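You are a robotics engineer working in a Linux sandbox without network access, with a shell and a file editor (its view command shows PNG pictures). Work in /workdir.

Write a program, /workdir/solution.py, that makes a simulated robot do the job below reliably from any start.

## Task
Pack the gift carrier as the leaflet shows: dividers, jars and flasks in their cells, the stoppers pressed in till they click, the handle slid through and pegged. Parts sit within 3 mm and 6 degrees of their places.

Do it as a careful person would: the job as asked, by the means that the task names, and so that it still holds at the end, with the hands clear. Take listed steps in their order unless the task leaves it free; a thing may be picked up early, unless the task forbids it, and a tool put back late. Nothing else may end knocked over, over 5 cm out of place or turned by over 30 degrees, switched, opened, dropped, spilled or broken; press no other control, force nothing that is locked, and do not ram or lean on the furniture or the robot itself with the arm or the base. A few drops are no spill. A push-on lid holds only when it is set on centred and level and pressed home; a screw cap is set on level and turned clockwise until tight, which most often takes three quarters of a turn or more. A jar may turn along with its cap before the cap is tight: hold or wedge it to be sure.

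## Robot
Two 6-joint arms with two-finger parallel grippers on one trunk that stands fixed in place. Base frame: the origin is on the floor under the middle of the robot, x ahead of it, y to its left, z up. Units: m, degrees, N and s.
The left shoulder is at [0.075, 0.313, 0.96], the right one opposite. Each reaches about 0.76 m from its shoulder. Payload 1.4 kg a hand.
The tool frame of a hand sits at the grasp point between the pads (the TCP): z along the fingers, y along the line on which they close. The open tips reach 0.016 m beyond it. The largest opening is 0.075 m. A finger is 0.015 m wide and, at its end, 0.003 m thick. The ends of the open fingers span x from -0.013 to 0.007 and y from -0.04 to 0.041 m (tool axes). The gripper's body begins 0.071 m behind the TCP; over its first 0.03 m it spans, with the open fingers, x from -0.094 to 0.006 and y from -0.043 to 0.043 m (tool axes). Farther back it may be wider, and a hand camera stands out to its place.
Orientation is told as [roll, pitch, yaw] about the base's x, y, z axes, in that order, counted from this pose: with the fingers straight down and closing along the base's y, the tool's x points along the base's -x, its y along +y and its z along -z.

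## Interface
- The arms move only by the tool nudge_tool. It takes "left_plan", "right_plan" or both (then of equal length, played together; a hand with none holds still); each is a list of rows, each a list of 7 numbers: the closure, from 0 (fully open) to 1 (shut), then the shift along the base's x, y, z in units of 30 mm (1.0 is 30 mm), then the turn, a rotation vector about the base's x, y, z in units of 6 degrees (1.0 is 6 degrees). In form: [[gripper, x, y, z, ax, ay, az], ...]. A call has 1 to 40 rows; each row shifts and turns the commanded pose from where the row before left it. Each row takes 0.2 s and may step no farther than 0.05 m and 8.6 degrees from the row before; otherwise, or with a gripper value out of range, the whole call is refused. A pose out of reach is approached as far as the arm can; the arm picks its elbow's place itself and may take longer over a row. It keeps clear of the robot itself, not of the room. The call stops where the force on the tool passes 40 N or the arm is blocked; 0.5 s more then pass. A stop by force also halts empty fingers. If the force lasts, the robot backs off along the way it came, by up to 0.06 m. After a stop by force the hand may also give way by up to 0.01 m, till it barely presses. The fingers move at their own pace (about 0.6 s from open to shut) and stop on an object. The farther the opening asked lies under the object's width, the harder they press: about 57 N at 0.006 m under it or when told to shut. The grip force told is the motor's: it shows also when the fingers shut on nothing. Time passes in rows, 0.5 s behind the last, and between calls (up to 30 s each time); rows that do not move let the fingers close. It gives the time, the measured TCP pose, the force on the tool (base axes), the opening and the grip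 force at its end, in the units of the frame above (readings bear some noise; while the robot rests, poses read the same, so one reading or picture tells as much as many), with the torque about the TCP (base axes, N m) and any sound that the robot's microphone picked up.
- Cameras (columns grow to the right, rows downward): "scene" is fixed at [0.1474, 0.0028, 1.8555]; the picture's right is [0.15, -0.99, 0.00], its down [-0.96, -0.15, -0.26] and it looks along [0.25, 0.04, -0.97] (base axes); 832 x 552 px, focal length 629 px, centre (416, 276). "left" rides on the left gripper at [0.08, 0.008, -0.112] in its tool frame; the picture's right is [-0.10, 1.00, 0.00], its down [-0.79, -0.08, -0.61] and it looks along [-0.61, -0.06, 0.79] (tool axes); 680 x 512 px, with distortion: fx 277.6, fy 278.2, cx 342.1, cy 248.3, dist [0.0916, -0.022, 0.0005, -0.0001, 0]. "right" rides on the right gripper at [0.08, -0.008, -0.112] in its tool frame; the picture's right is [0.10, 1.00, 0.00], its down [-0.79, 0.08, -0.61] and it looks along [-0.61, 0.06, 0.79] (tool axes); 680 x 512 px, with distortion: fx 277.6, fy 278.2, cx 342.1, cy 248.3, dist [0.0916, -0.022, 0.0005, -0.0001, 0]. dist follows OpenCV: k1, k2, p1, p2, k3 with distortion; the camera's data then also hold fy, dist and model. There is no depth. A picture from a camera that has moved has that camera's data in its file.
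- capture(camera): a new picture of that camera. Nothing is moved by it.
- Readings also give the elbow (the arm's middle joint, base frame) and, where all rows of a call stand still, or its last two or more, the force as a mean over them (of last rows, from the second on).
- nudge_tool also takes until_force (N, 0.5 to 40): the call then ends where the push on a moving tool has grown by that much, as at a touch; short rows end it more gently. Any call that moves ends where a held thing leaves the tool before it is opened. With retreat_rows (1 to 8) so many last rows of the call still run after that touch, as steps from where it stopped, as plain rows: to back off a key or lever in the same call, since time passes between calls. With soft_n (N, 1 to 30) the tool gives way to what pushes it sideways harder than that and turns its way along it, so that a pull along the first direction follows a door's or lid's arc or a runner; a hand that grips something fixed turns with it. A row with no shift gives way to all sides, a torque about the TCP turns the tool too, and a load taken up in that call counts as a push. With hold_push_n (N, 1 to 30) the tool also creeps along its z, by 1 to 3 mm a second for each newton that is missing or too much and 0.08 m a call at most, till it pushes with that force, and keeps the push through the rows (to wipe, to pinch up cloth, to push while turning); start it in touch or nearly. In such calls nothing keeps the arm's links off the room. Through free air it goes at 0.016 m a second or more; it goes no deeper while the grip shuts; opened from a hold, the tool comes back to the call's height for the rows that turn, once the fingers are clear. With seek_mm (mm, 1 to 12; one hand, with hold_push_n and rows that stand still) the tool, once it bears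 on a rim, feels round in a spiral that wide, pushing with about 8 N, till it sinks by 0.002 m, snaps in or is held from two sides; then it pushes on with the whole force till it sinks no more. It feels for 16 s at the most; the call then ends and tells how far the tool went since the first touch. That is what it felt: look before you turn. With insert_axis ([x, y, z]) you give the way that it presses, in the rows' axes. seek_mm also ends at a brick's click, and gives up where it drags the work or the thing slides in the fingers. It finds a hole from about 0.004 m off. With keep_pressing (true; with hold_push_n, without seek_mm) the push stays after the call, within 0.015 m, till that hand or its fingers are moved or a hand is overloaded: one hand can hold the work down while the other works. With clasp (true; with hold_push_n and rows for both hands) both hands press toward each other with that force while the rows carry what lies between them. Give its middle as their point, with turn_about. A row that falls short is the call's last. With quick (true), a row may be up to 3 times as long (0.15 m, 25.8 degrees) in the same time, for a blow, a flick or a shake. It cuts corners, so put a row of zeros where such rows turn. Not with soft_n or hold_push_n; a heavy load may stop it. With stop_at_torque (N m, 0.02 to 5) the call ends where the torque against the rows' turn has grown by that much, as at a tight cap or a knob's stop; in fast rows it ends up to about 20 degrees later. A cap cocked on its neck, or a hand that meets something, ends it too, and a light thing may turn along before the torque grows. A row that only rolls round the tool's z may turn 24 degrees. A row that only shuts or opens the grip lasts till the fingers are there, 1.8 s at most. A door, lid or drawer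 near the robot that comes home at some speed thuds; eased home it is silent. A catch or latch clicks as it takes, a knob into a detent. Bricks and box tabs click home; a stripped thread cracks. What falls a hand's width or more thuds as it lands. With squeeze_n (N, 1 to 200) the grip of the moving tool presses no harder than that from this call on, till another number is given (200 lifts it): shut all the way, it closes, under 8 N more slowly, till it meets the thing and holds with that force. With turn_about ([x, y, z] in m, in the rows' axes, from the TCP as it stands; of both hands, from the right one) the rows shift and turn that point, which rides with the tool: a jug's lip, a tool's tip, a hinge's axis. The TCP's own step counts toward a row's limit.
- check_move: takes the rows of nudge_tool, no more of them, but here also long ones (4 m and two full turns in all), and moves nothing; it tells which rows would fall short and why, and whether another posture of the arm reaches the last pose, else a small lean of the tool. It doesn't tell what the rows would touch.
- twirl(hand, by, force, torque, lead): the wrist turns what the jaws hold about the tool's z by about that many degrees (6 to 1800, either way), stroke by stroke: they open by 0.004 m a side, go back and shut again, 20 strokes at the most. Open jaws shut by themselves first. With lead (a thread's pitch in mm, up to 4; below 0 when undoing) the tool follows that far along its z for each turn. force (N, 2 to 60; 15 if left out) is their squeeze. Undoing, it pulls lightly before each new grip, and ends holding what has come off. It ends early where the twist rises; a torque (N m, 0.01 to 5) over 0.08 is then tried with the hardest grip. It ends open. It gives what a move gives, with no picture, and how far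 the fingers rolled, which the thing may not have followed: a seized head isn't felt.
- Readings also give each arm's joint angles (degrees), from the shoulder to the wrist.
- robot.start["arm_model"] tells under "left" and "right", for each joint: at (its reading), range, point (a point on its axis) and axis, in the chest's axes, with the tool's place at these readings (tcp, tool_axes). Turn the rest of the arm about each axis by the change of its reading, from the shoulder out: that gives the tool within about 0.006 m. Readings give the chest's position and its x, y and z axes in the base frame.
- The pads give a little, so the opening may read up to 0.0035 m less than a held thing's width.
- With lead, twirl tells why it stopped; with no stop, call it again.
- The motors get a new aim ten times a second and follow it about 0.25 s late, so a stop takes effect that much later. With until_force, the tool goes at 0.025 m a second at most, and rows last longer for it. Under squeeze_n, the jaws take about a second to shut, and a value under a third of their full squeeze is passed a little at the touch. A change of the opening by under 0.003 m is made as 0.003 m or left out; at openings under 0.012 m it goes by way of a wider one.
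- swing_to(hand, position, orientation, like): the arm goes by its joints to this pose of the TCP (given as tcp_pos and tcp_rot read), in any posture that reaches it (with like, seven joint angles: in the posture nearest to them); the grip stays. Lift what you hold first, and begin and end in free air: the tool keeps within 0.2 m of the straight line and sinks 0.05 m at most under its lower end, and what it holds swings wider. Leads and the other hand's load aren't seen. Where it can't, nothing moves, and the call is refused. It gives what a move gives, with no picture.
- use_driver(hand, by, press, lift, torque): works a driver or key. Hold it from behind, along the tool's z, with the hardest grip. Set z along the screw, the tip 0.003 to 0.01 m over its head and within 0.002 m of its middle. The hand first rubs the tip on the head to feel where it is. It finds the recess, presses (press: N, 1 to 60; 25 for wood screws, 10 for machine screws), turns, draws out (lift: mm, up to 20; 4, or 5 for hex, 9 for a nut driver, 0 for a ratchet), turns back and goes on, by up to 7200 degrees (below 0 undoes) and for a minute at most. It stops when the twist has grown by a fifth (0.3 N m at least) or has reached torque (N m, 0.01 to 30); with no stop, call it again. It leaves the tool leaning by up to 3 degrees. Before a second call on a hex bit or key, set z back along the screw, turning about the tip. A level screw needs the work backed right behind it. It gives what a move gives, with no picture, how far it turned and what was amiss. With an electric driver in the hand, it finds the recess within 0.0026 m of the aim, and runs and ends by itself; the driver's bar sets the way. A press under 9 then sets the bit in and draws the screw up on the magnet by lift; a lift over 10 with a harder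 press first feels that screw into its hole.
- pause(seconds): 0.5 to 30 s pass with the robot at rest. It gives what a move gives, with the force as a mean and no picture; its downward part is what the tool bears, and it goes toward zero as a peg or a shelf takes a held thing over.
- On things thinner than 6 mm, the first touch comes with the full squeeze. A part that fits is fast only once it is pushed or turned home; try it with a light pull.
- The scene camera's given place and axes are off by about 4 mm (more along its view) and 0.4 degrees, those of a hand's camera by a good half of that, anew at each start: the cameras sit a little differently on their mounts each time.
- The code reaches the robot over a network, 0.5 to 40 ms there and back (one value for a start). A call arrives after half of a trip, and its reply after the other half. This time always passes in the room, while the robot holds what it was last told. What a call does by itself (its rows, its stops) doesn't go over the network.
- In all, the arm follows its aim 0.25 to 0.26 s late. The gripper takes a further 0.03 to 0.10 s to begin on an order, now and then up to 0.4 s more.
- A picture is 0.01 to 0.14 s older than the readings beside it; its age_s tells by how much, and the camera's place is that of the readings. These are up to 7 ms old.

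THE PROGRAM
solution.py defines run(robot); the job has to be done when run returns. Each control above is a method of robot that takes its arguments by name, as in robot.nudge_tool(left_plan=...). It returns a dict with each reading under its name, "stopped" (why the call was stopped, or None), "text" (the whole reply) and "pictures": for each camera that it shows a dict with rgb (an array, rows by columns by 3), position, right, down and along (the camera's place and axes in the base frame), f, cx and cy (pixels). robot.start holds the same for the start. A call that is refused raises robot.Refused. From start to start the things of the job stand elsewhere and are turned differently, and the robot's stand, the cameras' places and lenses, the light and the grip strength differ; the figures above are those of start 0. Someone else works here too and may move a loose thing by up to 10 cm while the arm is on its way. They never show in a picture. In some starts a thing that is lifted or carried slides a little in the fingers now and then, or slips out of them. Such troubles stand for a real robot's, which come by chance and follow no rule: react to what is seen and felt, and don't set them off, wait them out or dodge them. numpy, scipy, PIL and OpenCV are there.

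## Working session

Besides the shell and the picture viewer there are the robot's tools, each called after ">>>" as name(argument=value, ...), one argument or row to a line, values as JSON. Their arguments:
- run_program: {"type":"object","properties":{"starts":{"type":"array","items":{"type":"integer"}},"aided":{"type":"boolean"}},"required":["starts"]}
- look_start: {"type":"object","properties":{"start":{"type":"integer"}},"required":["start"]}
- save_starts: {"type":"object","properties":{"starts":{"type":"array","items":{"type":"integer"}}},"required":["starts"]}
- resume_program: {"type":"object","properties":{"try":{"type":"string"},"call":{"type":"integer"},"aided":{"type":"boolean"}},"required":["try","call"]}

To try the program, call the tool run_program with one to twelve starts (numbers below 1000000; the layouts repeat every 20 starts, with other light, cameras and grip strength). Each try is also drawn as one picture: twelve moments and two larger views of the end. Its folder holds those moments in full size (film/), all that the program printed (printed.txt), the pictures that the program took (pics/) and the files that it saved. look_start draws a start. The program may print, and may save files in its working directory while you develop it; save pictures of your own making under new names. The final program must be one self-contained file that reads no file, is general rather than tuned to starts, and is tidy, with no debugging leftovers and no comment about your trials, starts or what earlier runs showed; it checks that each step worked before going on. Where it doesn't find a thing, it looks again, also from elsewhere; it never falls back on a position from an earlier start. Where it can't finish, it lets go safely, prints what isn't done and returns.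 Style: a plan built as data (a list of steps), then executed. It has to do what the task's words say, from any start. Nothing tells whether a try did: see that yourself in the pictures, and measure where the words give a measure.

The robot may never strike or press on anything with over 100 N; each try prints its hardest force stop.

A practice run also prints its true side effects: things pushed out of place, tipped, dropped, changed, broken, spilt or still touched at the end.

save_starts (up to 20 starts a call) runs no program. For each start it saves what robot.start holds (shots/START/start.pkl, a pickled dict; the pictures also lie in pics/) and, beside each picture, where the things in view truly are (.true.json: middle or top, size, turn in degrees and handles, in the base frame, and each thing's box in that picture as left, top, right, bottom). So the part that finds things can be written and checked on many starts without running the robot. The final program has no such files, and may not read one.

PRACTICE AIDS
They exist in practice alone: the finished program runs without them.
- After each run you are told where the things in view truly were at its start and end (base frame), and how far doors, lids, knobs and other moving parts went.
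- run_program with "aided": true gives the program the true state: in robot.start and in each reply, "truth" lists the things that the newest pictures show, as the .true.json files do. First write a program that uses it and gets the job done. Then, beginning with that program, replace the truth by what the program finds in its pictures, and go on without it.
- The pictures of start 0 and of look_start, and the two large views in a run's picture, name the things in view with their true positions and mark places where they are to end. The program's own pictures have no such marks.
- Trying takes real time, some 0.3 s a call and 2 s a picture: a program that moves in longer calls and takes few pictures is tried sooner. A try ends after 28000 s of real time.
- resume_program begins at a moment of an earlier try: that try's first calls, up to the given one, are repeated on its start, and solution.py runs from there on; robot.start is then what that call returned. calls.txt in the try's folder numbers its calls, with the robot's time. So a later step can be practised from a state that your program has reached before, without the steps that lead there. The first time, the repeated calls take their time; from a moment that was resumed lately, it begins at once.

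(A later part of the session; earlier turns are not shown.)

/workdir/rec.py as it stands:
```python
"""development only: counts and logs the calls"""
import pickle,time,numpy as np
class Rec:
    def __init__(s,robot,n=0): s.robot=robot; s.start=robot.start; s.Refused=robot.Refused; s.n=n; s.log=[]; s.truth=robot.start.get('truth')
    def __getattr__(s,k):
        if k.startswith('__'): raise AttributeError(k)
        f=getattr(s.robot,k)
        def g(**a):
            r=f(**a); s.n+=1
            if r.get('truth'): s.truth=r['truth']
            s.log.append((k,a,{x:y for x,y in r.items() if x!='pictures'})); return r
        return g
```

```bash
cd /workdir && cat src/l_sight.py && cat src/k_plan.py
```

```text
# ---------------------------------------------------------------- keeping track of things

def best_fit(rig, thing, views, ways, wider, starts=()):
    """The match of a thing within `ways` of its known pose, or within `wider` ones or near other `starts` if that is clearly better."""
    shape, screens = thing.shape, rig.table.screens(thing)
    near = fit(shape, thing.T, views, ways, screens, (8, 4, 2))
    far = max([fit(shape, thing.T, views, wider, screens, (24, 12, 6, 3, 2), 1500)]
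              + [fit(shape, T, views, wider / 3, screens, (8, 4, 2)) for T in starts],
              key=lambda match: match.score * (match.count > 0.6 * near.count))
    match = far if far.score > near.score + 0.05 else near
    if match.score < thing.kind.sure - 0.17:
        raise Lost(f"the {thing.kind.name} is not where it was")
    return match


def locate(rig, thing, views, shift=1.5, lift=0.7, tilt=None):
    """Updates the pose of a thing at rest, and gives the score. A loose card may lean, and a lying stopper may have tipped."""
    kind, T, starts = thing.kind, thing.T, ()
    spin = 50 / (kind.radius / MM)
    ways = leeway(kind, T, shift, lift, spin / 2 if tilt is None else tilt, spin)
    if kind.tint is CARD and tilt is None:
        ways = np.c_[ways, np.r_[0, 0, 0, 3 * DEG * T[:3, 0]]]
    if kind.shape is STOPPER and abs(T[2, 2]) < 0.8:
        place = np.r_[thing.middle[:2], rig.table.ground[cell_of(thing.middle)]]
        starts = [moved(kind.put_at(rest, place, heading(T[:3, 2])), step * MM * unit(T[:3, 2] * [1, 1, 0]))
                  for rest in kind.rests if abs(rest[2, 2]) < 0.8 for step in range(-15, 16, 5)]
    match = best_fit(rig, thing, views, ways, 3 * ways, starts)
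    rig.table.put(thing, match.T)
    return match.score


def read_label(rig, thing, views, trust=0.1):
    """Updates a vessel's turn about its axis, and gives the change.

    Its label is where the views show paper, which is bluer than the contents, or else where they show nothing.
    A change costs `trust` for each radian, up to a limit. What lies below the dividers' top shows too little to be told.
    """
    table = rig.table
    if not thing.kind.filled:
        return np.eye(4)
    others = table.solids(thing) + table.fittings + (CELLS.at(table.carrier.T) if table.carrier else Solids())
    angles = np.arange(-180, 180, 0.5) * DEG
    normals = turn(angles[:, None] * EZ) @ -EY
    spots = LABEL_RADIUS * normals + (thing.kind.label + LABEL_HEIGHT * np.linspace(0.1, 0.9, 10))[:, None, None] * EZ
    points, total, count = carry(thing.T, spots.reshape(-1, 3)).reshape(spots.shape), np.zeros(len(angles)), 0.5
    for view in views:
        sight = carry(inverse(thing.T), view.T[None, :3, 3]) - spots
        seen = (dot(unit(sight * [1, 1, 0]), normals) > 0.55) & in_sight(view, points, others)
        weight = seen * dot(unit(sight), normals) * (view.focal[0] * MM / norm(sight)) ** 2
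        total += np.mean(weight * np.minimum(sample(view.rgb, view.project(points))[..., 2] / 50 - 1, 1), axis=0)
        count += weight.mean(axis=0)
    nearness = np.cos(angles[:, None] - angles)
    merit = ((nearness > np.cos(LABEL_ARC / 2)) + 0.02 * nearness) @ (total / count) * (angles[1] - angles[0])
    change = pose(turn(angles[np.argmax(merit - trust * np.minimum(np.abs(angles), 40 * DEG))] * EZ))
    table.put(thing, thing.T @ change)
    return change


def still_there(rig, thing, views):
    """Whether the views show a loose thing near its known pose, which is updated."""
    kind, screens = thing.kind, rig.table.screens(thing)
    views = best_views(kind, thing.T, views, screens, 8)
    try:
        score = locate(rig, thing, views)
    except Lost:
        return False
    return kind.shape is CARRIER or score > kind.sure - 0.04 and has_tint(kind, thing.T, views, screens)


def look_aside(rig, arm, thing, tool):
    """The views, one or none, that can be had of a thing from beside a pose of the tool."""
    with contextlib.suppress(NoWay):
        arm.travel(side_view(rig, arm, thing, tool), 0.0)
        return [rig.look(arm.side)]
    return []


def anchor(rig, views):
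    """Updates the carrier's pose, and makes each view agree with it."""
    carrier = rig.table.carrier
    locate(rig, carrier, views, lift=0.1, tilt=0.02)
    for view in views:
        ways = freedom(1.2, 0.3)
        ways[:3] += np.cross(view.T[:3, 3] - carrier.T[:3, 3], ways[3:].T).T
        match = fit(CARRIER, carrier.T, [view], ways, rig.table.screens(carrier), (5, 3, 2))
        view.T = carrier.T @ inverse(match.T) @ view.T


def gauge(rig, arm, views):
    """Updates how the held thing lies in the hand, from the hand's own view and any others. It may have slid or swung."""
    thing, tool = arm.held, views[0].T @ inverse(arm.chain.mount)
    rig.table.put(thing, tool @ arm.seat)
    ways = freedom((1.5, 0.7, 1.5), (0.25 if thing.kind.tint is CARD else 1, 2, 1), tool[:3, :3])
    if thing.kind.round:
        ways[3:] -= np.outer(thing.T[:3, 2], thing.T[:3, 2] @ ways[3:])
    pads = tool @ pose(p=8 * MM * EZ)
    ways[:3] += np.cross(pads[:3, 3] - thing.T[:3, 3], ways[3:].T).T
    usual = ways * ([1, 1, 1, 0.25, 0.15, 0.25] if thing.kind.filled else 1)
    down = unit(np.cross(tool[:3, 1], np.cross(tool[:3, 1], EZ)))
    starts = [moved(thing.T, slid * MM * down) for slid in (-8, -4, 0, 4, 8, 12)]
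    starts += [pads @ pose(turn(angle * DEG * EY)) @ inverse(pads) @ thing.T for angle in (-32, -24, -16, -8, 8, 16, 24, 32)]
    rig.table.put(thing, best_fit(rig, thing, views, usual, 3 * ways, starts).T)
    arm.seat, arm.grip = inverse(tool) @ thing.T, inverse(arm.T) @ thing.T


# ---------------------------------------------------------------- choosing grips

BACK_OFF = 56 * MM


def leaning(angle):
    """The motion of a standing card that turns about its top."""
    hinge = pose(p=47 * MM * EZ)
    return hinge @ pose(turn(EX * angle)) @ inverse(hinge)


class Stand:
    """A pose at which a thing is taken or left; it comes and goes along `way`.

    `choices` are the poses that will do for the hand, with the play of the open fingers on each side and a cost.
    A thing may be let go some millimetres `short` of its place. A card may be taken some degrees `askew`, with its top
    towards the robot, for it gives in its rack, and what can roll may be taken some millimetres `aside`.
    At the far end of its way a thing is turned by `swing` degrees.
    """

    def __init__(self, T, way, plays=(10, 7, 4.5), short=(), askew=(), aside=(), swing=0):
        self.T, self.way, self.swing = T, np.asarray(way, float), swing
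        poses = ([T] + [moved(T, unit(way) * each * MM) for each in short]
                 + [T @ leaning(each * DEG * np.sign(T[0, 1]) - T[2, 1]) for each in askew]
                 + [moved(T, unit(np.cross(EZ, T[:3, 2])) * each * MM) for each in aside])
        self.choices = [(each, play * MM, rank + 0.5 * tight) for rank, each in enumerate(poses) for tight, play in enumerate(plays)]

    def has_on_its_way(self, thing):
        offset = thing.middle - carry(self.T, thing.kind.middle[None])[0]
        aside = offset - unit(self.way) * np.clip(offset @ unit(self.way), 0, norm(self.way))
        return norm(aside) < 8 * MM and norm(step_to(thing.twin_near(self.T), self.T)[3:]) < 15 * DEG

    def lift(self, T, side):
        """The motion that takes a thing from one of the choices to the far end of its way."""
        return pose(turn(EZ * self.swing * SIDES[side] * DEG), self.T[:3, 3] + self.way) @ pose(p=-T[:3, 3])


class Hold:
    """A way to have the hand on a thing at a stand: the thing's pose, the fingers' play and what it costs."""

    def __init__(self, T, play, cost):
        self.T, self.play, self.cost = T, play, cost


def backed(tools, distance):
    return tools @ pose(p=-distance * EZ)


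def comfort(arm, tools, widths, play, lift, around, own, daring):
    """What it costs an arm to have its hand at each of a stack of poses on a thing, which comes or goes by the motion `lift`.

    The hand has to be clear of the solids `around`, less `daring`, and of the thing's `own` while it is open.
    """
    far = lift @ tools
    stages = [(tools, 0, around), (tools, play, around + own), (backed(tools, BACK_OFF / 2), play, around + own),
              (backed(tools, BACK_OFF), play, around + own), (far, 0, around)]
    way = (far - tools)[:, :3, 3]
    stages += [(moved(tools, way * share), 0, around) for share in np.linspace(0, 1, int(norm(way).min() / 0.025) + 2)[1:-1]]
    angles = np.array([arm.chain.solve(stage[0]) for stage in stages])
    slack = arm.chain.slack(angles).min(axis=0)
    off_axis = norm(arm.chain.frames(angles[0])[1][:, 4, :2] - arm.chain.base[:2])
    live = np.flatnonzero((slack > 2 * DEG) & (off_axis > 0.11))
    room, cost = np.full(len(tools), np.inf), np.full(len(tools), np.inf)
    for q, (_, spare, solids) in zip(angles, stages):
        if len(live):
            balls = arm.balls(q[live], np.minimum(widths[live] + 2 * spare, OPEN))
            room[live] = np.minimum(room[live], solids.gap(*balls, most=10 * MM).min(axis=-1))
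            live = live[room[live] > -daring]
    cost[live] = (3 * np.exp(-room[live] / (2 * MM)) + 2 * np.exp(-slack[live] / (6 * DEG))
                  + 0.8 * angle_between(tools[live, :3, 2], -EZ) ** 2 + 0.3 * (angles[0, live, 4:] ** 2) @ [1, 0.3])
    return cost


def holds(rig, arm, thing, stand, grips, widths, daring=0.0):
    """For each grip: the best way for an arm to have it on a thing at a stand. What is on its way in is not turned round."""
    kind, around, own = thing.kind, rig.surroundings(thing), thing.solids + rig.table.riders(thing)
    twins = inverse(thing.twin_near(stand.T)) @ thing.T[None] if thing is arm.held and stand.has_on_its_way(thing) else kind.twins
    best = [Hold(stand.T, 0, np.inf)] * len(grips)
    for T, play, price in stand.choices:
        tools = T @ twins @ grips[:, None]
        costs = np.full(tools.shape[:2], np.inf)
        worth_it = (tools[..., 2, 2] < 0) & np.array([[hold.cost > price + 1.5] for hold in best])
        if worth_it.any():
            costs[worth_it] = price + comfort(arm, tools[worth_it], widths[np.nonzero(worth_it)[0]], play,
                                              stand.lift(T, arm.side), around, own.at(T @ inverse(thing.twin_near(T))), daring)
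        best = [Hold(T @ twins[row.argmin()], play, row.min()) if row.min() < hold.cost else hold for hold, row in zip(best, costs)]
    return best


def free_spots(rig, thing, count):
    """Places on the table or a board, well apart, with room for a thing and a hand, and the room of each."""
    table, size = rig.table, thing.kind.radius
    solids = table.solids(thing) + table.fittings
    level = cv2.morphologyEx(np.uint8(table.ground < BOARD), cv2.MORPH_GRADIENT, np.ones((3, 3))) == 0
    room, headroom = (
        cv2.distanceTransform(np.uint8(mask & (solids.gap(AREA + (table.ground + height)[..., None] * EZ, most=6 * MM) > 3 * MM)),
                              cv2.DIST_L2, 5) * CELL for mask, height in ((table.open & level, 6 * MM), (table.open, 36 * MM)))
    reach = np.array([np.abs(norm(AREA[..., :2] - arm.chain.base[:2]) - 0.37) for arm in rig.arms.values()])
    worth = np.where(room > min(size, 30 * MM) + 6 * MM, np.minimum(room, size + 15 * MM) + 0.7 * np.minimum(headroom, 0.11), -9)
    for place in table.bad_spots:
        worth[norm(AREA[..., :2] - place[:2]) < size + 20 * MM] = -9
    for number in range(count):
        cell = np.unravel_index(np.argmax(worth - 0.3 * [*reach, *[reach.max(axis=0)] * 2][number % 4]), worth.shape)
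        if worth[cell] > 0:
            yield AREA[cell] + table.ground[cell] * EZ, room[cell]
        worth[norm(AREA - AREA[cell]) < size + 40 * MM] = -9


def stopovers(rig, thing):
    """Stands at which a thing can be put down to be taken anew, each with a cost. A lying vessel keeps the same side up."""
    kind, table, solids = thing.kind, rig.table, rig.table.solids(thing) + rig.table.fittings
    roll = pose(turn(EZ * kind.filled * heading(thing.T[2, :3] * [-1, 1, 1])))
    for place, room in free_spots(rig, thing, 8):
        for rest in kind.stopovers:
            upright = kind.round and rest[2, 2] > 0.9
            for yaw in [0] if upright and not kind.filled else np.arange(0, 360 if kind.round else 180, 30) * DEG:
                T = pose(turn(yaw * EZ), place) @ moved(rest, -carry(rest, kind.middle[None])[0] * [1, 1, 0]) @ roll
                under = cell_of(carry(T, kind.core))
                level = (table.open[under] & (table.ground[under] == place[2])).all()
                if level and solids.gap(carry(T, kind.skin) + 5 * MM * EZ).min() > 4 * MM:
                    yield Stand(T, 35 * MM * EZ, (9,)), 2 + 4 * (kind.filled and not upright) + 2 * np.exp(-room / (40 * MM))


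def shared(giver, kind, grip, width, costs):
    """The `costs` of the other hand's grips, for each twin of a card; infinite where the giver's hand, in its grip, is in the way."""
    middles, radii, spread = giver.rig.other(giver).hand
    tools, solids = kind.twins @ kind.grips[:, None], (giver.body + finger_solids(width + ROOM)).at(grip)
    room = solids.gap(carry(np.array([tools, backed(tools, BACK_OFF)]), middles + ROOM * spread), radii).min(axis=(0, -1))
    return np.where(room > ROOM, costs[:, None], np.inf)


def first_leg(rig, thing, way_out, goal):
    """The arm, the grip, the hold and the next stand on the cheapest way to bring a thing to its goal.

    For a thing that has been shunned before, very tight holds will do, and a card may be passed from hand to hand.
    """
    kind, arms = thing.kind, list(rig.arms.values())
    askew = (5, 10, 15) if kind.tint is CARD and thing.T[2, 2] > 0.9 and not thing.step else ()
    here = Stand(thing.T, way_out, (7.5, 3.5), askew=askew, aside=(3.5, -3.5) if kind.round and abs(thing.T[2, 2]) < 0.7 else ())
    for daring in (0, 3 * MM, 6 * MM)[:2 + bool(thing.shunned)]:
        stands, tolls, found = [here, goal], [0, 0], []
        for more in ([], stopovers(rig, thing))[:1 if thing.step or kind.tint is CARD or kind.shape is CARRIER else 2]:
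            for stand, toll in more:
                stands.append(stand)
                tolls.append(toll)
            found += [[holds(rig, arm, thing, stand, kind.grips, kind.widths, daring) for arm in arms] for stand in stands[len(found):]]
            costs = np.array([[[hold.cost for hold in row] for row in rows] for rows in found])
            costs[0] += thing.handicap
            legs = np.array([(costs + cost + kind.costs).min(axis=(1, 2)) + toll + 0.1 for cost, toll in zip(costs, tolls)])
            total, before = dijkstra(legs, indices=1, return_predecessors=True)
            if total[0] < 8 or not np.isfinite(costs[0]).any():
                break
        if before[0] >= 0:
            arm, grip = np.unravel_index((costs[0] + costs[before[0]] + kind.costs).argmin(), costs.shape[1:])
            return arms[arm], grip, found[0][arm][grip], stands[before[0]]
        if kind.tint is CARD and thing.shunned and daring:
            ways = [(costs[0, arm, grip] + shared(arms[arm], kind, kind.grips[grip], kind.widths[grip], costs[1, 1 - arm]).min(), arm, grip)
                    for arm, grip in np.argwhere(np.isfinite(costs[0]))]
            cost, arm, grip = min(ways, default=(np.inf, 0, 0))
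            if np.isfinite(cost):
                return arms[arm], grip, found[0][arm][grip], goal
    thing.shunned += 1
    raise NoWay(f"no way to handle the {kind.name}")


def meeting(rig, giver, goal):
    """Where the other hand can take a card over, in a grip that will do at its goal: the giver's angles, the grip and a twin."""
    thing, taker, draw, count = giver.held, rig.other(giver), rig.draw, 40000
    kind, around = thing.kind, rig.surroundings(thing)
    costs = np.array([hold.cost for hold in holds(rig, taker, thing, goal, kind.grips, kind.widths)])
    costs = shared(giver, kind, inverse(giver.grip), giver.opening, costs)
    poses = pose(turn(draw.normal(0, 2, (count, 3))), draw.uniform([0.3, -0.2, 0.92], [0.55, 0.2, 1.12], (count, 3)))
    grips, twins = np.unravel_index(draw.choice(np.argsort(costs, axis=None)[:12], count), costs.shape)
    costs, twins = costs[grips, twins], kind.twins[twins]
    tools = {giver: poses @ inverse(giver.grip), taker: poses @ twins @ kind.grips[grips]}
    q = {arm: arm.chain.solve(np.stack([tool, backed(tool, BACK_OFF)], 1)) for arm, tool in tools.items()}
    slack = np.min([arm.chain.slack(q[arm]) for arm in q], axis=(0, 2))
    for k in np.argsort(costs - np.minimum(slack, 25 * DEG) / (5 * DEG))[:400]:
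        if slack[k] > 6 * DEG and np.isfinite(costs[k]) and all(
                arm.clearance(q[arm][k], around + rig.other(arm).solids(q[rig.other(arm)][k, 0]), ROOM).min() > 0.7 * ROOM for arm in q):
            return q[giver][k, 0], grips[k], twins[k]
    raise NoWay(f"the {kind.name} cannot be handed over")


def vantage(rig, arm, points, across, solids, screens):
    """Joint angles from which a hand's camera sees the points well, looking along the axis `across` if it can."""
    count, draw, centre = 20000, rig.draw, points.mean(axis=0)
    bearing, rise, roll, pitch = draw.uniform([-180, 8, -180, -28], [180, 70, 180, 4], (count, 4)).T[..., None] * DEG
    distance = draw.uniform(0.16, 0.42, (count, 1))
    along_ray = turn(bearing * EZ) @ turn((np.pi / 2 + rise) * EY) @ turn(roll * EZ)
    cameras = pose(along_ray @ turn(pitch * EX), centre - distance * along_ray[..., 2])
    q = arm.chain.solve(cameras @ inverse(arm.chain.mount))
    worth = (0.25 + np.abs(along_ray[..., 2] @ across) ** 2) / distance[:, 0] - 0.5 * norm(np.nan_to_num(q - arm.q) * JOINT_COST)
    live = np.flatnonzero((arm.chain.slack(q) > 7 * DEG) & (np.abs(q[:, 4]) < 65 * DEG)
                          & (norm(arm.chain.frames(q)[1][:, 4, :2] - arm.chain.base[:2]) > 0.12))
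    batches = np.array_split(live[np.argsort(-worth[live])], len(live) // 300 + 1)
    live = list(itertools.islice((k for batch in batches for k in batch[arm.clearance(q[batch], solids, OPEN) > 1.4 * ROOM]), 80))
    if not len(live):
        raise NoWay(f"the {arm.side} camera cannot get a view")
    return q[max(live, key=lambda k: worth[k] * (1 - screens.hides(points, cameras[k, :3, 3]).mean()) ** 2)]


def side_view(rig, arm, thing, tool):
    """Joint angles not far from a pose of the tool, from which the camera sees a thing from one side, past the shut fingers."""
    shifts = rig.draw.uniform([-60, -60, -45], [30, 60, 0], (120, 3)) * MM
    tools, points, screens = tool @ pose(p=shifts), carry(thing.T, thing.kind.probes), rig.table.screens(thing)
    q, fingers = arm.chain.solve(tools), finger_solids(0)
    room = np.min([arm.clearance(q, rig.obstacles(arm), opening) for opening in (0, OPEN / 2, OPEN)], axis=0)
    live = np.flatnonzero((arm.chain.slack(q) > 4 * DEG) & (room > 0.8 * ROOM))

    def worth(k):
        hidden = (screens + fingers.at(tools[k])).hides(points, (tools[k] @ arm.chain.mount)[:3, 3])
        return (1 - hidden.mean()) * (0.04 + abs(shifts[k, 1] + 8 * MM * SIDES[arm.side])) / (0.2 + norm(shifts[k]))

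    if not len(live):
        raise NoWay(f"there is no room beside the {thing.kind.name}")
    return q[max(live, key=worth)]


def berth_for_carrier(rig, carrier):
    """The pose, square and near the robot, to which the carrier can be slid, or its own if that is as good."""
    table = rig.table
    around = table.solids(carrier) + table.fittings
    outline = carrier.kind.skin[(carrier.kind.skin[:, 2] < 30 * MM) & (np.abs(carrier.kind.skin[:, :2]) > [0.1, 0.07]).any(axis=1)]
    x, y, yaw = np.meshgrid(np.arange(0.30, 0.5, 0.01), carrier.T[1, 3] + np.arange(-0.06, 0.061, 0.006), np.arange(-105, -74, 5) * DEG)
    poses = np.r_[carrier.T[None], pose(turn(yaw.reshape(-1, 1) * EZ), np.c_[x.ravel(), y.ravel(), np.full(x.size, TABLE)])]
    poses = poses[(poses[:, 0, 3] > table.edge + 0.088) | (np.arange(len(poses)) == 0)]
    gaps = around.gap(carry(poses, outline[::3])).min(axis=1)
    cost = (((poses[:, 0, 3] - 0.36) / 0.04) ** 2 + (poses[:, 1, 3] / 0.15) ** 2 + ((heading(poses[:, :3, 0]) / DEG + 90) / 8) ** 2
            + 6 * np.exp(-gaps / (8 * MM)))
    cost[0] -= 1.5
    for k in np.argsort(cost):
        passed = stepped(carrier.T, step_to(carrier.T, poses[k]) * np.linspace(0, 1, 12)[:, None])
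        if k == 0 or around.gap(carry(passed, outline)).min() > min(6 * MM, gaps[0] - 2 * MM):
            return poses[k] if k else None
```

```bash
cd /workdir && cat src/e_parts.py && cat harness.py
```

```text
# ---------------------------------------------------------------- the things of the job
# Each has its origin in the middle of its underside as it stands in the carrier, and x along its length.
# A vessel's label is on its -y side.

def carrier_shape():
    solids = [box((-104, 104), (-71.5, 71.5), (0, 5))]
    edges = [prism(oblong((-96.3, 96.3), (-63.7, 63.7)), 2, (5, 5), hollow=True, sides=False)[4:]]
    for s in (1, -1):
        end, side = (s * 104.2, s * 96.3), (s * 71.5, s * 63.7)
        solids += [box((-104, 104), side, (0, 49.2)), box(end, (-71.5, 71.5), (0, 49.2)), box(end, (-20, 20), (0, 140.3)),
                   box(end, (-20, 20), (159.7, 172)), box(end, (7.8, 20), (140, 160)), box(end, (-20, -7.8), (140, 160))]
        edges += [prism(oblong((-104.2, 104.2), (0, 49.2)), 1, side),
                  prism(mirrored([(63.7, 0), (63.7, 49.2), (20, 49.2), (20, 172.1)]), 0, end),
                  prism(oblong((-7.8, 7.8), (140.3, 159.7)), 0, end, hollow=True)]
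    return Shape(solids, edges, spacing=5)


def divider_shape(half_outline):
    length = max(x for x, _ in half_outline)
    return Shape([box((-length, length), (-1.5, 1.5), (0, 56))], [prism(mirrored(half_outline), 1, (-1.5, 1.5))], spacing=4)


def handle_shape():
    edges = [block((-128, 128), (-7, 7), (0, 18)), hole(3.6, -116, 0, 18), hole(3.6, 116, 0, 18)]
    for s in (1, -1):
        edges.append(prism(oblong((-4, 4), (3, 15)), 0, (s * 134, s * 134), sides=False)[(4 if s > 0 else 0):][:4])
        edges.append([[(s * 128, y * 7, 9 + z * 9), (s * 134, y * 4, 9 + z * 6), (s, 2 * y, 0), (s, 0, 2 * z)]
                      for y in (1, -1) for z in (1, -1)])
    return Shape([box((-128, 128), (-7, 7), (0, 18)), box((-134, 134), (-4, 4), (3, 15))], edges, spacing=4)


def board_shape(width, depth, fittings, holes):
    blocks = [((-width / 2, width / 2), (-depth / 2, depth / 2), (-10, -0.5))] + fittings
    return Shape([box(*b) for b in blocks], [block(*b) for b in blocks] + [hole(*h) for h in holes], spacing=8)


CARRIER = carrier_shape()
CELLS = box((-104, 104), (-71.5, 71.5), (0, 64))
LONG_DIVIDER = divider_shape([(90.5, 0), (95.5, 5), (95.5, 56), (36.5, 56), (34.4, 51), (34.4, 28),
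                              (30.6, 28), (30.6, 51), (28.5, 56)])
SHORT_DIVIDER = divider_shape([(1.9, 28), (1.9, 5), (4, 0), (58, 0), (63, 5), (63, 53.5), (60.5, 56)])
HANDLE = handle_shape()
JAR = Shape([drum(28, 0, 74), drum(23, 74, 96)], rims=[(22.9, 95.7, 1), (22.9, 83, -1), (24, 3, -1)],
            flanks=[((22.9, 83), (22.9, 95)), ((25.5, 5), (25.5, 66)), ((25.5, 69), (20.9, 77)), ((27.9, 8), (27.9, 66))],
            opaque=[drum(24.8, 4, 68), drum(19.5, 68, 83), drum(22.6, 83.3, 95.4)])
FLASK, STOPPERED_FLASK = (
    Shape([drum(28, 0, 58), drum(23, 58, 68), drum(17.5, 68, 78), drum(12.3, 78, 115)],
          rims=[(12.9, 75.6, 1), (24, 2, -1), *rims],
          flanks=[((24.6, 5), (24.6, 52)), ((23.5, 55), (13, 75)), ((27.9, 8), (27.9, 54)), ((26.2, 58), (14.1, 79)),
                  ((11.8, 84), (12.5, 112)), *flanks],
          opaque=[drum(24, 3, 53), drum(18, 53, 64), drum(12, 64, 75), *opaque])
    for rims, flanks, opaque in (([(12, 115, 1)], [((8.1, 101), (8.1, 113))], []),
                                 ([(12.3, 130.1, 1), (12.2, 117, -1)] * 3, [((12.3, 117.5), (12.3, 130))] * 3, [drum(12.3, 117, 130.2)])))
LABEL_ARC, LABEL_HEIGHT, LABEL_RADIUS = 112 * DEG, 32 * MM, 28.2 * MM
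STOPPER = Shape([drum(12.3, 13, 27), drum(7.3, 0, 13)], rims=[(12.3, 26.2, 1), (12.2, 13.1, -1), (6.7, 0.3, -1)],
                flanks=[((12.3, 13.5), (12.3, 26)), ((7.3, 2), (7.3, 13))], spacing=2,
                opaque=[drum(12.3, 13, 26.3), drum(7, 0, 13)])
PEG = Shape([drum(6.9, 24, 40), drum(3, 0, 24)], rims=[(6.8, 39.6, 1), (6.5, 24.2, -1), (1.8, 0.3, -1)],
            flanks=[((6.9, 25), (6.9, 39)), ((3.05, 5), (3.05, 24)), ((2, 0.5), (3.05, 4.5))], spacing=1.5,
            opaque=[drum(6.9, 24, 40), drum(3, 4, 24)])
GLASS_BOARD = board_shape(270, 270, [((-110, 110), (-115, -85), (0, 13.7))], [(8.1, x, -100, 13.7) for x in (-88, 0, 88)])
CARD_BOARD = board_shape(
    280, 270,
    [((-x, x), (y + s * 2.2, y + s * 7.8), (0, 11.7)) for x, y in ((80, 110), (55, 60), (55, 12)) for s in (1, -1)]
    + [((x - 5, x + 5), (-60, -20), (0, 8)) for x in (-80, 80)] + [((-70, 70), (-115, -85), (0, 26))],
    [(3.6, x, -100, 26) for x in (-35, 35)])


def resting(height=0.0, tilt=0.0, roll=0.0):
    """The pose of a thing at rest, seen from the ground under it; in millimetres and degrees."""
    return pose(turn(EY * tilt * DEG) @ turn(EX * roll * DEG), EZ * height * MM)


def grips(width, places, leans, depths=(0,), cost=0.0):
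    """Ways to hold a thing: the tool's pose in the thing's frame, the width between the pads and a cost.

    The pads close along the thing's y on one of the `places`, which lies `depths` millimetres beyond the tool's
    origin, and the fingers lean by one of the `leans` from pointing down. Later depths cost more.
    """
    return [(pose(turn(EY * lean * DEG) @ DOWN, np.array(place) * MM) @ pose(p=np.array([-0.5, 0, -depth]) * MM),
             width * MM, cost + 0.3 * rank)
            for place in places for lean in leans for rank, depth in enumerate(depths)]


class Kind:
    """A sort of thing, with its poses at rest and the ways to hold it.

    `mark` is the part of it that has the colour `tint`: a hue in degrees, then a lightness and perhaps a saturation in
    relation to the boards, each followed by its spread. The tint of its `top` may help to spot it.
    A match of its outline is beyond doubt from the score `sure` on. What is filled has a label, from the height `label` up.
    """

    def __init__(self, name, shape, tint, rests, holds, mark=None, sure=0.58, label=None, top=None):
        self.name, self.shape, self.tint, self.rests, self.filled = name, shape, tint, rests, label is not None
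        self.mark, self.sure, self.label, self.top = mark or shape.solids, sure, label, top
        self.patch = Solids(self.mark.poses, 0.7 * self.mark.halves, self.mark.round).skins(6 * MM)[0]
        self.round = bool(shape.solids.round.all())
        self.skin = np.concatenate(shape.solids.skins(9 * MM))
        self.middle = (self.skin.min(axis=0) + self.skin.max(axis=0)) / 2
        self.radius = norm(self.skin - self.middle).max()
        self.centre, self.probes = self.mark.poses[0, :3, 3], self.skin[::len(self.skin) // 14]
        self.core = self.middle + 0.7 * (self.skin - self.middle)
        spins = SPINS[:1] if self.filled else SPINS if self.round else SPINS[::len(SPINS) // 2]
        if shape is HANDLE:
            spins = np.r_[spins, spins @ turn(np.pi * EX)]
        self.twins = pose(spins, self.middle - spins @ self.middle if shape is HANDLE else np.zeros(3))
        self.stopovers = rests[:2 if self.filled else 1] + [resting(12.3, 90), resting(20.8, 110)] * (shape is STOPPER)
        self.grips, self.widths, self.costs = (np.array(column) for column in zip(*holds))

    def tint_at(self, T):
        """Card looks lighter once it has fallen over."""
        return FLAT_CARD if self.tint is CARD and abs(T[2, 2]) < 0.7 else self.tint

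    def put_at(self, rest, place, yaw):
        """The pose in one of the rests with the mark over a place on the ground."""
        return pose(turn(yaw * EZ), place) @ moved(rest, -carry(rest, self.centre[None])[0] * [1, 1, 0])


def end_to_end(length, offsets=(0,), depths=(10, 12.5), leans=(0,)):
    """Ways to hold a low thing by its top and its underside, at some offsets along its x."""
    across = pose(turn(EX * 90 * DEG), EZ * length / 2 * MM)
    return [(across @ grip, *rest) for lean in leans
            for grip, *rest in grips(length, along(offsets, 0, 0), [lean], np.add(depths, abs(lean) / 10), cost=1)]


def up(*heights):
    return [(0, 0, height) for height in heights]


def along(places, y, z):
    return [(s * x, y, z) for x in places for s in ((1, -1) if x else (1,))]


def vessel_kind(name, shape, tint, mark, holds, label, lying=90, top=None):
    """A vessel can be held from any side of its label, which begins `label` millimetres up."""
    holds = [(pose(spin) @ grip, *rest) for spin in SPINS for grip, *rest in holds]
    return Kind(name, shape, tint, [resting(), resting(28, lying)], holds, mark, 0.48, label * MM, top)


def jar_kind(name, tint, mark=drum(23, 83, 96), top=None):
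    """A jar is told by its lid, unless that looks much like the boards."""
    holds = grips(46, up(90), range(-84, 85, 7), (3, 5, 7)) + grips(56, up(40, 52), range(-133, 134, 14), cost=1)
    return vessel_kind(name, JAR, tint, mark, holds, 35.3, top=top)


SPINS = turn(np.arange(0, 360, 12)[:, None] * EZ * DEG)
GREEN, WOOD, ANY_TINT = (140, 25, 0.75, 0.6), (70, 9, 0.9, 0.5), (0, np.inf)
CARD, FLAT_CARD = (65.5, 3.5, 0.75, 0.15), (67, 2.2, 1.02, 0.15)
KINDS = {kind.name: kind for kind in [
    Kind("carrier", CARRIER, WOOD, [resting()], grips(7.8, along((0, 65), -67.6, 46), range(-20, 21, 10)),
         box((-104, 104), (-71.5, 71.5), (0, 20))),
    Kind("long divider", LONG_DIVIDER, CARD, [resting(), resting(1.5, roll=90)],
         grips(3, along((0, 12, 50), 0, 47), range(-42, 43, 7), (3, 7)) + end_to_end(56, (15, 48), (15.5,), range(-36, 37, 12))),
    Kind("short divider", SHORT_DIVIDER, CARD, [resting(), resting(1.5, roll=90)],
         grips(3, along((18, 28, 38), 0, 47), range(-42, 43, 7), (3, 7)) + end_to_end(56, (15, 42), (15.5,), range(-36, 37, 12))),
    Kind("handle", HANDLE, (58, 3.5, 0.75, 0.2), [resting(), resting(8), resting(7, roll=90), resting(15, roll=90)],
         grips(14, along((118,), 0, 9), range(-56, 57, 7), (5, 8)) + grips(14, along((0, 40), 0, 9), range(-45, 46, 15), (8,))),
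    jar_kind("ajvar jar", (42, 6, 0.8, 0.3)),
    jar_kind("plum butter jar", (-22, 20, 0.7, 0.4)),
    vessel_kind("flask", FLASK, (76, 10, 0.73, 0.1), drum(25, 10, 60),
                grips(24, up(100), range(-84, 85, 7), (0, 6)) + grips(56, up(36, 48), range(-133, 134, 14), cost=1), 17.5, 91),
    jar_kind("apricot jar", (66, 5, 0.84, 0.17, 1.9, 0.4), drum(25, 4, 72), top=(59.5, 4, 1.13, 0.11)),
    Kind("peg", PEG, (45, 6, 0.73, 0.25), [resting(6.9, 90), resting(), resting(40, 180)],
         grips(13.8, up(32.5), range(-175, 176, 7), (9, 11, 13)) + end_to_end(40)
         + grips(6, up(9, 14), (-105, -90, -75, -60, 60, 75, 90, 105), (11, 13), cost=1), drum(6.9, 24, 40)),
    Kind("stopper", STOPPER, (57, 6, 0.58, 0.22), [resting(), resting(6.5, 67), resting(27, 180), resting(12.3, 90)],
         grips(24.6, up(20.5), range(-175, 176, 7), (9, 11.5)) + end_to_end(27), drum(12.3, 13, 27), 0.55)]}
CONTENTS = {"short divider": 2, "flask": 3, "peg": 2, "stopper": 3}
BERTHS = {"long divider": [(1, 0, 110, 0)], "short divider": [(1, 0, 60, 0), (1, 0, 12, 0)],
          "stopper": [(0, x, -100, 0.5) for x in (-88, 0, 88)], "peg": [(1, x, -100, 2) for x in (-35, 35)]}


class Thing:
    """A thing on the table. Once packed, it has the `step` that it fulfils and the `host` that it rides on."""

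    def __init__(self, kind, T):
        self.kind, self.shape, self.T = kind, kind.shape, T
        self.step = self.host = None
        self.clicked, self.settled, self.refits, self.shunned = False, True, 0, 0
        self.handicap, self.drift = np.zeros((2, len(kind.grips))), np.zeros(3)

    @property
    def solids(self):
        return self.kind.shape.solids.at(self.T)

    @property
    def opaque(self):
        return self.kind.shape.opaque.at(self.T)

    @property
    def middle(self):
        return carry(self.T, self.kind.middle[None])[0]

    def twin_near(self, T):
        """Of the poses in which the thing looks the same as now, the one nearest to T."""
        if self.kind.round and not self.kind.filled:
            return self.T @ pose(turn(EZ * heading(self.T[:3, :3].T @ T[:3, 0])))
        return min(self.T @ self.kind.twins, key=lambda twin: norm(step_to(twin, T)[3:]))


# ---------------------------------------------------------------- the hand

OPEN = 75 * MM
FINGER = np.array([(16, 6, -5, 2.5), (0, 6.7, -20, 4.6), (-13, 7.4, -32, 7), (-35, 8, -53, 15.5),
                   (-47, 8.6, -80, 20.5), (-55, 9, -86, 24), (-72, 10, -86, 24)])


def hand_solids(side):
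    """The hand without its fingers: plate, plug, motor, and the camera on its rod."""
    y = 8 * SIDES[side]
    return (box((-94, 10), (-43, 43), (-86, -62)) + box((-94, -72), (-20, 20), (-108, -86)) + drum(29, -200, -86, x=-44)
            + box((-16, 75), (y - 4, y + 4), (-127, -119)) + box((72, 98), (y - 10, y + 10), (-134, -106)))


def finger_solids(opening):
    return sum((box((back, front), (s * opening / 2 / MM, s * (opening / 2 / MM + thick)), (z, ahead))
                for (ahead, *_), (z, front, back, thick) in zip(FINGER, FINGER[1:]) for s in (1, -1)), Solids())


def finger_pieces(opening):
    """Both fingers as convex sets of points; FINGER lists height, front, back and thickness."""
    rings = np.array([[(x, y, z) for x in (front, back) for y in (0, thick)] for z, front, back, thick in FINGER]) * MM
    pieces = [np.concatenate(np.linspace(a, b, 3)) for a, b in zip(rings, rings[1:])]
    return [(piece + EY * opening / 2) * [1, s, 1] for piece in pieces for s in (1, -1)]


def finger_balls():
    rows = []
    for z in (14, 10, 5, 0, -6, -13, -21, -30, -40, -50, -60):
        front, back, thick = (np.interp(-z, -FINGER[:, 0], FINGER[:, k]) for k in (1, 2, 3))
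        count = int((front - back - thick) / max(0.8 * thick, 6)) + 2
        rows += [(x, thick / 2, z, thick / 2) for x in np.linspace(back + thick / 2, front - thick / 2, count)]
    return np.array(rows)


FINGER_BALLS = finger_balls()


def hand_balls(side):
    """Balls that fill the shut hand: middles, radii, and how they move as it opens.

    The farther from the tips, the more they allow for error.
    """
    y = 8 * SIDES[side]
    rows = np.array([*FINGER_BALLS, *FINGER_BALLS * [1, -1, 1, 1],
                     *[(x, s, -74, 13) for x in np.linspace(-83, -1, 6) for s in np.linspace(-32, 32, 5)],
                     *[(x, s, z, 4) for x in (-91, 7) for s in (-40, 40) for z in (-66, -82)],
                     *[(-44, 0, z, 30) for z in range(-100, -190, -20)], (-83, -10, -98, 13), (-83, 10, -98, 13),
                     *[(x, y, -123, 5) for x in range(-8, 75, 11)], (85, y, -120, 15)])
    rows[:, 3] += 0.025 * norm(rows[:, :3] - [0, 0, 16])
    moving = np.arange(len(rows)) < 2 * len(FINGER_BALLS)
    return rows[:, :3] * MM, rows[:, 3] * MM, np.outer(np.sign(rows[:, 1]) * moving / 2, EY)


def finger_outline(opening):
    """The edges by which a hand's camera sees its own open fingers."""
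    corners = np.array([(6.2, 0, 15.35), (6.2, 2.8, 15.35), (7.4, 6.85, -13.1), (8.5, 21.25, -50.6),
                        (-5.4, 0, 15.35), (-28.6, 0, -15.6)]) + EY * opening / 2 / MM
    edges = [[corners[a] * [1, s, 1], corners[b] * [1, s, 1], EX, EX] for a, b in ((0, 1), (1, 2), (2, 3), (4, 5)) for s in (1, -1)]
    return Shape([], [edges], spacing=1.2)


"""development only: checkpoints, logs and overlays round sol.py"""
import pickle,time,json,os,copyreg,traceback,sol
from sol import *
from dev import overlay,mont,U,kname
from rec import Rec
def _kind(n): return KINDS[n]
def idx(s): return PACKING.index(s) if isinstance(s,Pack) else {Survey:-2,DrawNear:-1,Review:11.5}[type(s)]
def _step(i): return next(s for s in PLAN if idx(s)==i)
copyreg.pickle(Kind,lambda k:(_kind,(k.name,))); [copyreg.pickle(c,lambda s:(_step,(idx(s),))) for c in (Pack,Survey,DrawNear,Review)]
def _shape(n): return getattr(sol,n)
_names={id(v):k for k,v in vars(sol).items() if isinstance(v,Shape)}
copyreg.pickle(Shape,lambda s:(_shape,(_names[id(s)],)) if id(s) in _names else s.__reduce_ex__(2))
BUF=[]
LOG=[]; OUT=None; S=dict(tag='',n=0,ims=[],lab=[])
def say(*a):
    if BUF: print('%4d'%BUF[-1][0],'   creep',BUF[0][1],' '.join(b[2] for b in BUF),BUF[-1][3],file=OUT); BUF.clear()
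    print('%4d'%S['r'].n,*a,file=OUT,flush=True)
def true_miss(rig,thing,T):
    tr=S['r'].truth or []; mid=carry(T,thing.kind.middle[None])[0]; c=[u for u in tr if 'gift' in u['name']]; us=[u for u in tr if kname(u)==thing.kind.name]
    if not us or not c or not rig.table.carrier or thing.shape is CARRIER: return ''
    u=min(us,key=lambda u:norm(np.array(u['centre'])-mid)); e=mid-u['centre']-(rig.table.carrier.middle-c[0]['centre'])
    return 'err '+f1(e*1000)+' tilt %.0f/%d'%(np.arccos(T[2,2])/DEG,u['tilt'])+(' BAD' if norm(e)>.004 else '')
def yaw_miss(rig,thing):
    tr=S['r'].truth or []; c=[u for u in tr if 'gift' in u['name']]; us=[u for u in tr if kname(u)==thing.kind.name]
    if not us or not c or not rig.table.carrier: return ''
    u=min(us,key=lambda u:norm(np.array(u['centre'])-thing.middle)); off=(heading(rig.table.carrier.T[:3,0])/DEG-c[0]['yaw']+90)%180-90
    return 'yawerr %.1f'%((heading(thing.T[:3,0])/DEG-off-u['yaw']+180)%360-180)+(' far' if norm(np.array(u['centre'])-thing.middle)>.02 else '')+(' lying' if u['tilt']>30 else '')
def f1(v): return ' '.join('%.1f'%x for x in np.ravel(v))
def flush():
    if S['ims']: mont(S['ims'],6,'ov_%s.jpg'%S['tag'],labels=S['lab'])
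    S['ims']=[]; S['lab']=[]
def hook():
    bf=sol.best_fit
    def best_fit(rig,thing,views,*a):
        T0=thing.T
        try: m=bf(rig,thing,views,*a); bad=None
        except Lost as e: m=Match(T0); bad=e
        c=thing.kind.middle[None]; d=np.r_[(carry(m.T,c)-carry(T0,c))[0],step_to(T0,m.T)[3:]]*U
        say('   fit',thing.kind.name,''.join(v.name[0] for v in views),'%.2f n%d'%(m.score,m.count),'d',f1(d),true_miss(rig,thing,m.T))
        if (thing.kind.shape is not CARRIER or bad or len(views)==1) and len(views)<4:
            for v in views:
                try: S['ims'].append(overlay(v,[(thing.shape,m.T)],others=rig.table.screens(thing),pad=25,box_=260)); S['lab'].append('%d %s %.2f'%(S['r'].n,v.name[0],m.score))
                except Exception: pass
        if bad: raise bad
        return m
    sol.best_fit=best_fit
    rl=sol.read_label
    def read_label(rig,thing,views,*a,**k):
        if not thing.kind.filled: return np.eye(4)
        T0=thing.T; ch=rl(rig,thing,views,*a,**k); d=heading(T0[:3,:3].T@thing.T[:3,0])/DEG
        say('   label',thing.kind.name,''.join(v.name[0] for v in views)[:4],'z %.0f d %.1f'%(thing.T[2,3]*1000,d),yaw_miss(rig,thing))
        if abs(d)>4 and len(views)<4: pickle.dump((thing.kind,T0,rig.table.solids(thing)+rig.table.fittings,[(v.name,v.rgb,v.T,v.free) for v in views]),open('lab%d.pkl'%S['r'].n,'wb'))
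        return ch
    sol.read_label=read_label
    snd=Arm.send
    def send(self,aims,rest=0,o={}):
        a0=self.aim; r=snd(self,aims,rest); rep=self.rig.reply
        LOG.append(dict(side=self.side,n=S['r'].n,a0=a0,aims=np.array(aims),aim=self.aim,read=self.read,rest=rest,o=o,held=self.held and self.held.kind.name,F=self.reading('ft_force'),stopped=r))
        extra=[l for l in rep['text'].split('\n') if any(w in l.lower() for w in('sound','heard','click','thud','short','slip','left the'))]
        if r or o or extra: say('   send',self.side[0],'->',r,[e for e in extra if e!=r],'F',f1(self.reading('ft_force')))
        return r
    Arm.send=send
    crp=Arm.creep
    def creep(self,goals,point=np.zeros(3),guided=0.,*a):
        for g in goals:
            w=unit((g-self.goal)[:3,3])
            try: crp(self,[g],point,guided,*a)
            finally: m=(carry(g,point[None])-carry(self.T,point[None]))[0]*1000; BUF.append((S['r'].n,self.side[0],'%.1f%s%.0f'%(norm(np.cross(m,w)),'/g'[bool(guided)],m@w),'lead '+f1(self.lead[:3]*1000)+' F '+f1(self.reading('ft_force'))))
    Arm.creep=creep
    prs=Arm.press; st=Arm.steer
    def press(self,goal,point,way):
        ms=[]
        def steer(self,goal,point,way,gains,give):
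            m=(carry(goal,point[None])-carry(self.T,point[None]))[0]*1000; ms.append('%.1f,%.1f/%.0f/%.0fN'%(m[0],m[1],m@way,self.reading('ft_force')@way)); return st(self,goal,point,way,gains,give)
        Arm.steer=steer
        try: return prs(self,goal,point,way)
        finally: Arm.steer=st; say('   press',' '.join(ms),'F',f1(self.reading('ft_force')))
    Arm.press=press
    tr=Rig.tour
    def tour(rig):
        V=tr(rig)
        if rig.table:
            rb,rp=rig.robot,rig.reply; rig.robot=None; rig.reply={a:b for a,b in rp.items() if a!='pictures'}; pickle.dump((rig,V),open('tour%d.pkl'%rb.n,'wb')); rig.robot=rb; rig.reply=rp
        return V
    Rig.tour=tour
    pk=sol.pick
    def pick(rig,arm,thing,grip,hold):
        G=thing.kind.grips[grip]; say(' pick',thing.kind.name,arm.side,'at',f1(thing.middle*1000),'up %.2f'%thing.T[2,2],'grip',f1(G[:3,3]*1000),'lean %.0f'%(np.arctan2(-G[0,2],-G[2,2])/DEG),'tilt %.0f cost %.1f play %.1f'%(angle_between((hold.T@G)[:3,2],-EZ)/DEG,hold.cost,hold.play*1000))
        pk(rig,arm,thing,grip,hold); say('   opening %.1f'%(arm.opening*1000),arm.reading('finger_force'))
    sol.pick=pick
def key(rep): return [round(x,4) for s in SIDES for x in rep[s+'_tcp_pos']]
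def find_ck(start):
    best=[]
    for l in open('/workdir/cks.txt'):
        path,k=l.split(' ',1); best.append((-np.abs(np.array(json.loads(k))-key(start)).max(),path))
    return max(best)[1]
def save(rig):
    k=rig.robot.n
    open('/workdir/cks.txt','a').write('%s/ck%d.pkl %s\n'%(os.getcwd(),k,json.dumps(key(rig.reply))))
    r,rep=rig.robot,rig.reply; rig.robot=None; rig.reply={a:b for a,b in rep.items() if a!='pictures'}
    pickle.dump((rig,k,r.n),open('ck%d.pkl'%k,'wb')); rig.robot=r; pickle.dump(LOG,open('log.pkl','wb'))
def report(rig,step):
    t=isinstance(step,Pack) and rig.table and step.part(rig.table)
    if not t: return ''
    C=rig.table.carrier.T; want=carry(step.seat,t.kind.middle[None])[0]; s='mine '+f1((carry(inverse(C),t.middle[None])[0]-want)*1000)
    tr=S['r'].truth
    if tr:
        c=[u for u in tr if 'gift' in u['name']]; us=[u for u in tr if kname(u)==t.kind.name]
        if c and us:
            Ct=pose(turn(EZ*c[0]['yaw']*DEG),np.array(c[0]['centre'])-[0,0,.086]); e=min(((carry(inverse(Ct),np.array([u['centre']]))[0]-want,u['tilt'],u['yaw']) for u in us),key=lambda x:norm(x[0])); s+=' | true '+f1(e[0]*1000)+' tilt %d'%e[1]+(' yaw %.0f mine %.0f'%((e[2]-c[0]['yaw']+180)%360-180,heading(C[:3,:3].T@t.T[:3,0])/DEG) if t.kind.filled else '')
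    return s
def verdict(rig):
    r=S['r']; seen={}
    if r.truth is None: return ''
    for c in('scene','left','right'):
        for t in r.capture(camera=c).get('truth',[]): seen[t['name'],tuple(t['centre'])]=t
    c=[u for u in seen.values() if u['name']=='gift carrier']
    if not c or not rig.table or not rig.table.carrier: return 'no carrier'
    mine=heading(rig.table.carrier.T[:3,0])/DEG; yaw=c[0]['yaw']+180*round((mine-c[0]['yaw'])/180); yaw=np.clip(mine,yaw-.5,yaw+.5)
    Ct=pose(turn(EZ*yaw*DEG),np.array(c[0]['centre'])-[0,0,.086]); out=[]
    for k,s in enumerate(PACKING):
        want=carry(s.seat,s.kind.middle[None])[0]-EZ*.0008*(k>11); es=[(norm(carry(inverse(Ct),np.array([u['centre']]))[0]-want)*1000,u['tilt']) for u in seen.values() if kname(u)==s.kind.name]
        e=min(es) if es else None; out.append('?' if not e or e[0]>60 else '%.1f'%e[0]+('/%d!'%e[1] if 4<e[1]<176 else ''))
    return 'true '+' '.join(out)
def upgrade(rig):
    if not hasattr(rig,'tried'):
        rig.tried=collections.Counter(); rig.surveyed=True; tb=rig.table; tb.lost=[]; tb.berth=tb.carrier.T[:2,3]
        for a in rig.arms.values(): a.failures=0
        for t in tb.things: t.refits=0; t.host=t.step and t.step.host(tb); t.clicked=bool(t.step and t.kind.name=='stopper')
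    for a in rig.arms.values(): a.squeeze=getattr(a,'squeeze',200); a.last_squeeze=getattr(a,'last_squeeze',200)
    if json.load(open('/workdir/cfg.json')).get('fresh'): rig.tried=collections.Counter()
    rig.snapped=False; rig.last_trouble=None; rig.reviewed=getattr(rig,'reviewed',False)
    for t in rig.table.things+rig.table.lost:
        t.shunned=getattr(t,'shunned',0); t.drift=getattr(t,'drift',np.zeros(3)); rig.table.bad_spots=getattr(rig.table,'bad_spots',[])
        if not hasattr(t,'settled'): t.settled=True
        if not hasattr(t,'shape'): t.shape=STOPPERED_FLASK if any(u.host is t and u.clicked for u in rig.table.things) else t.kind.shape
        if t.handicap.shape[1]!=len(t.kind.grips): t.handicap=np.zeros((2,len(t.kind.grips)))
def run(robot):
    global OUT
    OUT=open('dev.txt','w'); cfg=json.load(open('/workdir/cfg.json')); r=S['r']=Rec(robot); hook(); t0=time.time()
    if robot.start['time']>1:
        rig,_,r.n=pickle.load(open(find_ck(robot.start),'rb')); upgrade(rig); rig.robot=r; rig.reply=dict(rig.reply,**{k:v for k,v in robot.start.items() if k!='pictures'})
    else: rig=Rig(r)
    rec=sol.recover; notes=[]
    def recover(rig,e):
        where='<'.join(f.name for f in traceback.extract_tb(e.__traceback__)[::-1] if 'harness' not in f.filename and f.name not in('perform','attempt','expect'))
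        say('TROUBLE',type(e).__name__,e,where); notes.append('%s@%d %s %s'%(S['tag'],r.n,str(e)[:70].replace('stopped in ',''),where))
        rb,rp=rig.robot,rig.reply; rig.robot=None; rig.reply={a:b for a,b in rp.items() if a!='pictures'}; pickle.dump((rig,0,r.n),open('tr%d.pkl'%r.n,'wb')); rig.robot=rb; rig.reply=rp
        with contextlib.redirect_stdout(OUT): rec(rig,e)
    sol.recover=recover
    try:
        if cfg.get('script'):
            exec(open(cfg['script']).read(),dict(globals(),rig=rig,cfg=cfg)); save(rig); say('done script')
            if not cfg.get('then'): return
        while (step:=next_step(rig)) and idx(step)<cfg.get('until',99) and len(notes)<cfg.get('troubles',6):
            k=idx(step); S['tag']=str(k); say('STEP',k,step.name[:22]); n0=r.n
            if isinstance(step,Pack) and step.part(rig.table): notes.append('%s@%d refit %s'%(k,r.n,report(rig,step)))
            attempt(rig,step); S['tag']='%s_%d'%(k,n0); flush(); save(rig)
            say('done' if step.done(rig) else 'NOT done',k,'t %.0f real %.0f'%(rig.reply['time'],time.time()-t0),report(rig,step))
            if k==11.5: [say('   review',idx(s),report(rig,s)) for s in PACKING if s.kind.filled]
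        if not step: withdraw(rig); notes.append(verdict(rig))
    except Exception as e:
        say(traceback.format_exc()); save(rig); print('CRASH',S['tag'],repr(e))
    finally:
        flush(); pickle.dump(LOG,open('log.pkl','wb')); print('\n'.join(notes)); print('undone',[k for k,s in enumerate(PACKING) if not s.done(rig)],'calls',r.n,'real %.0f'%(time.time()-t0))
```

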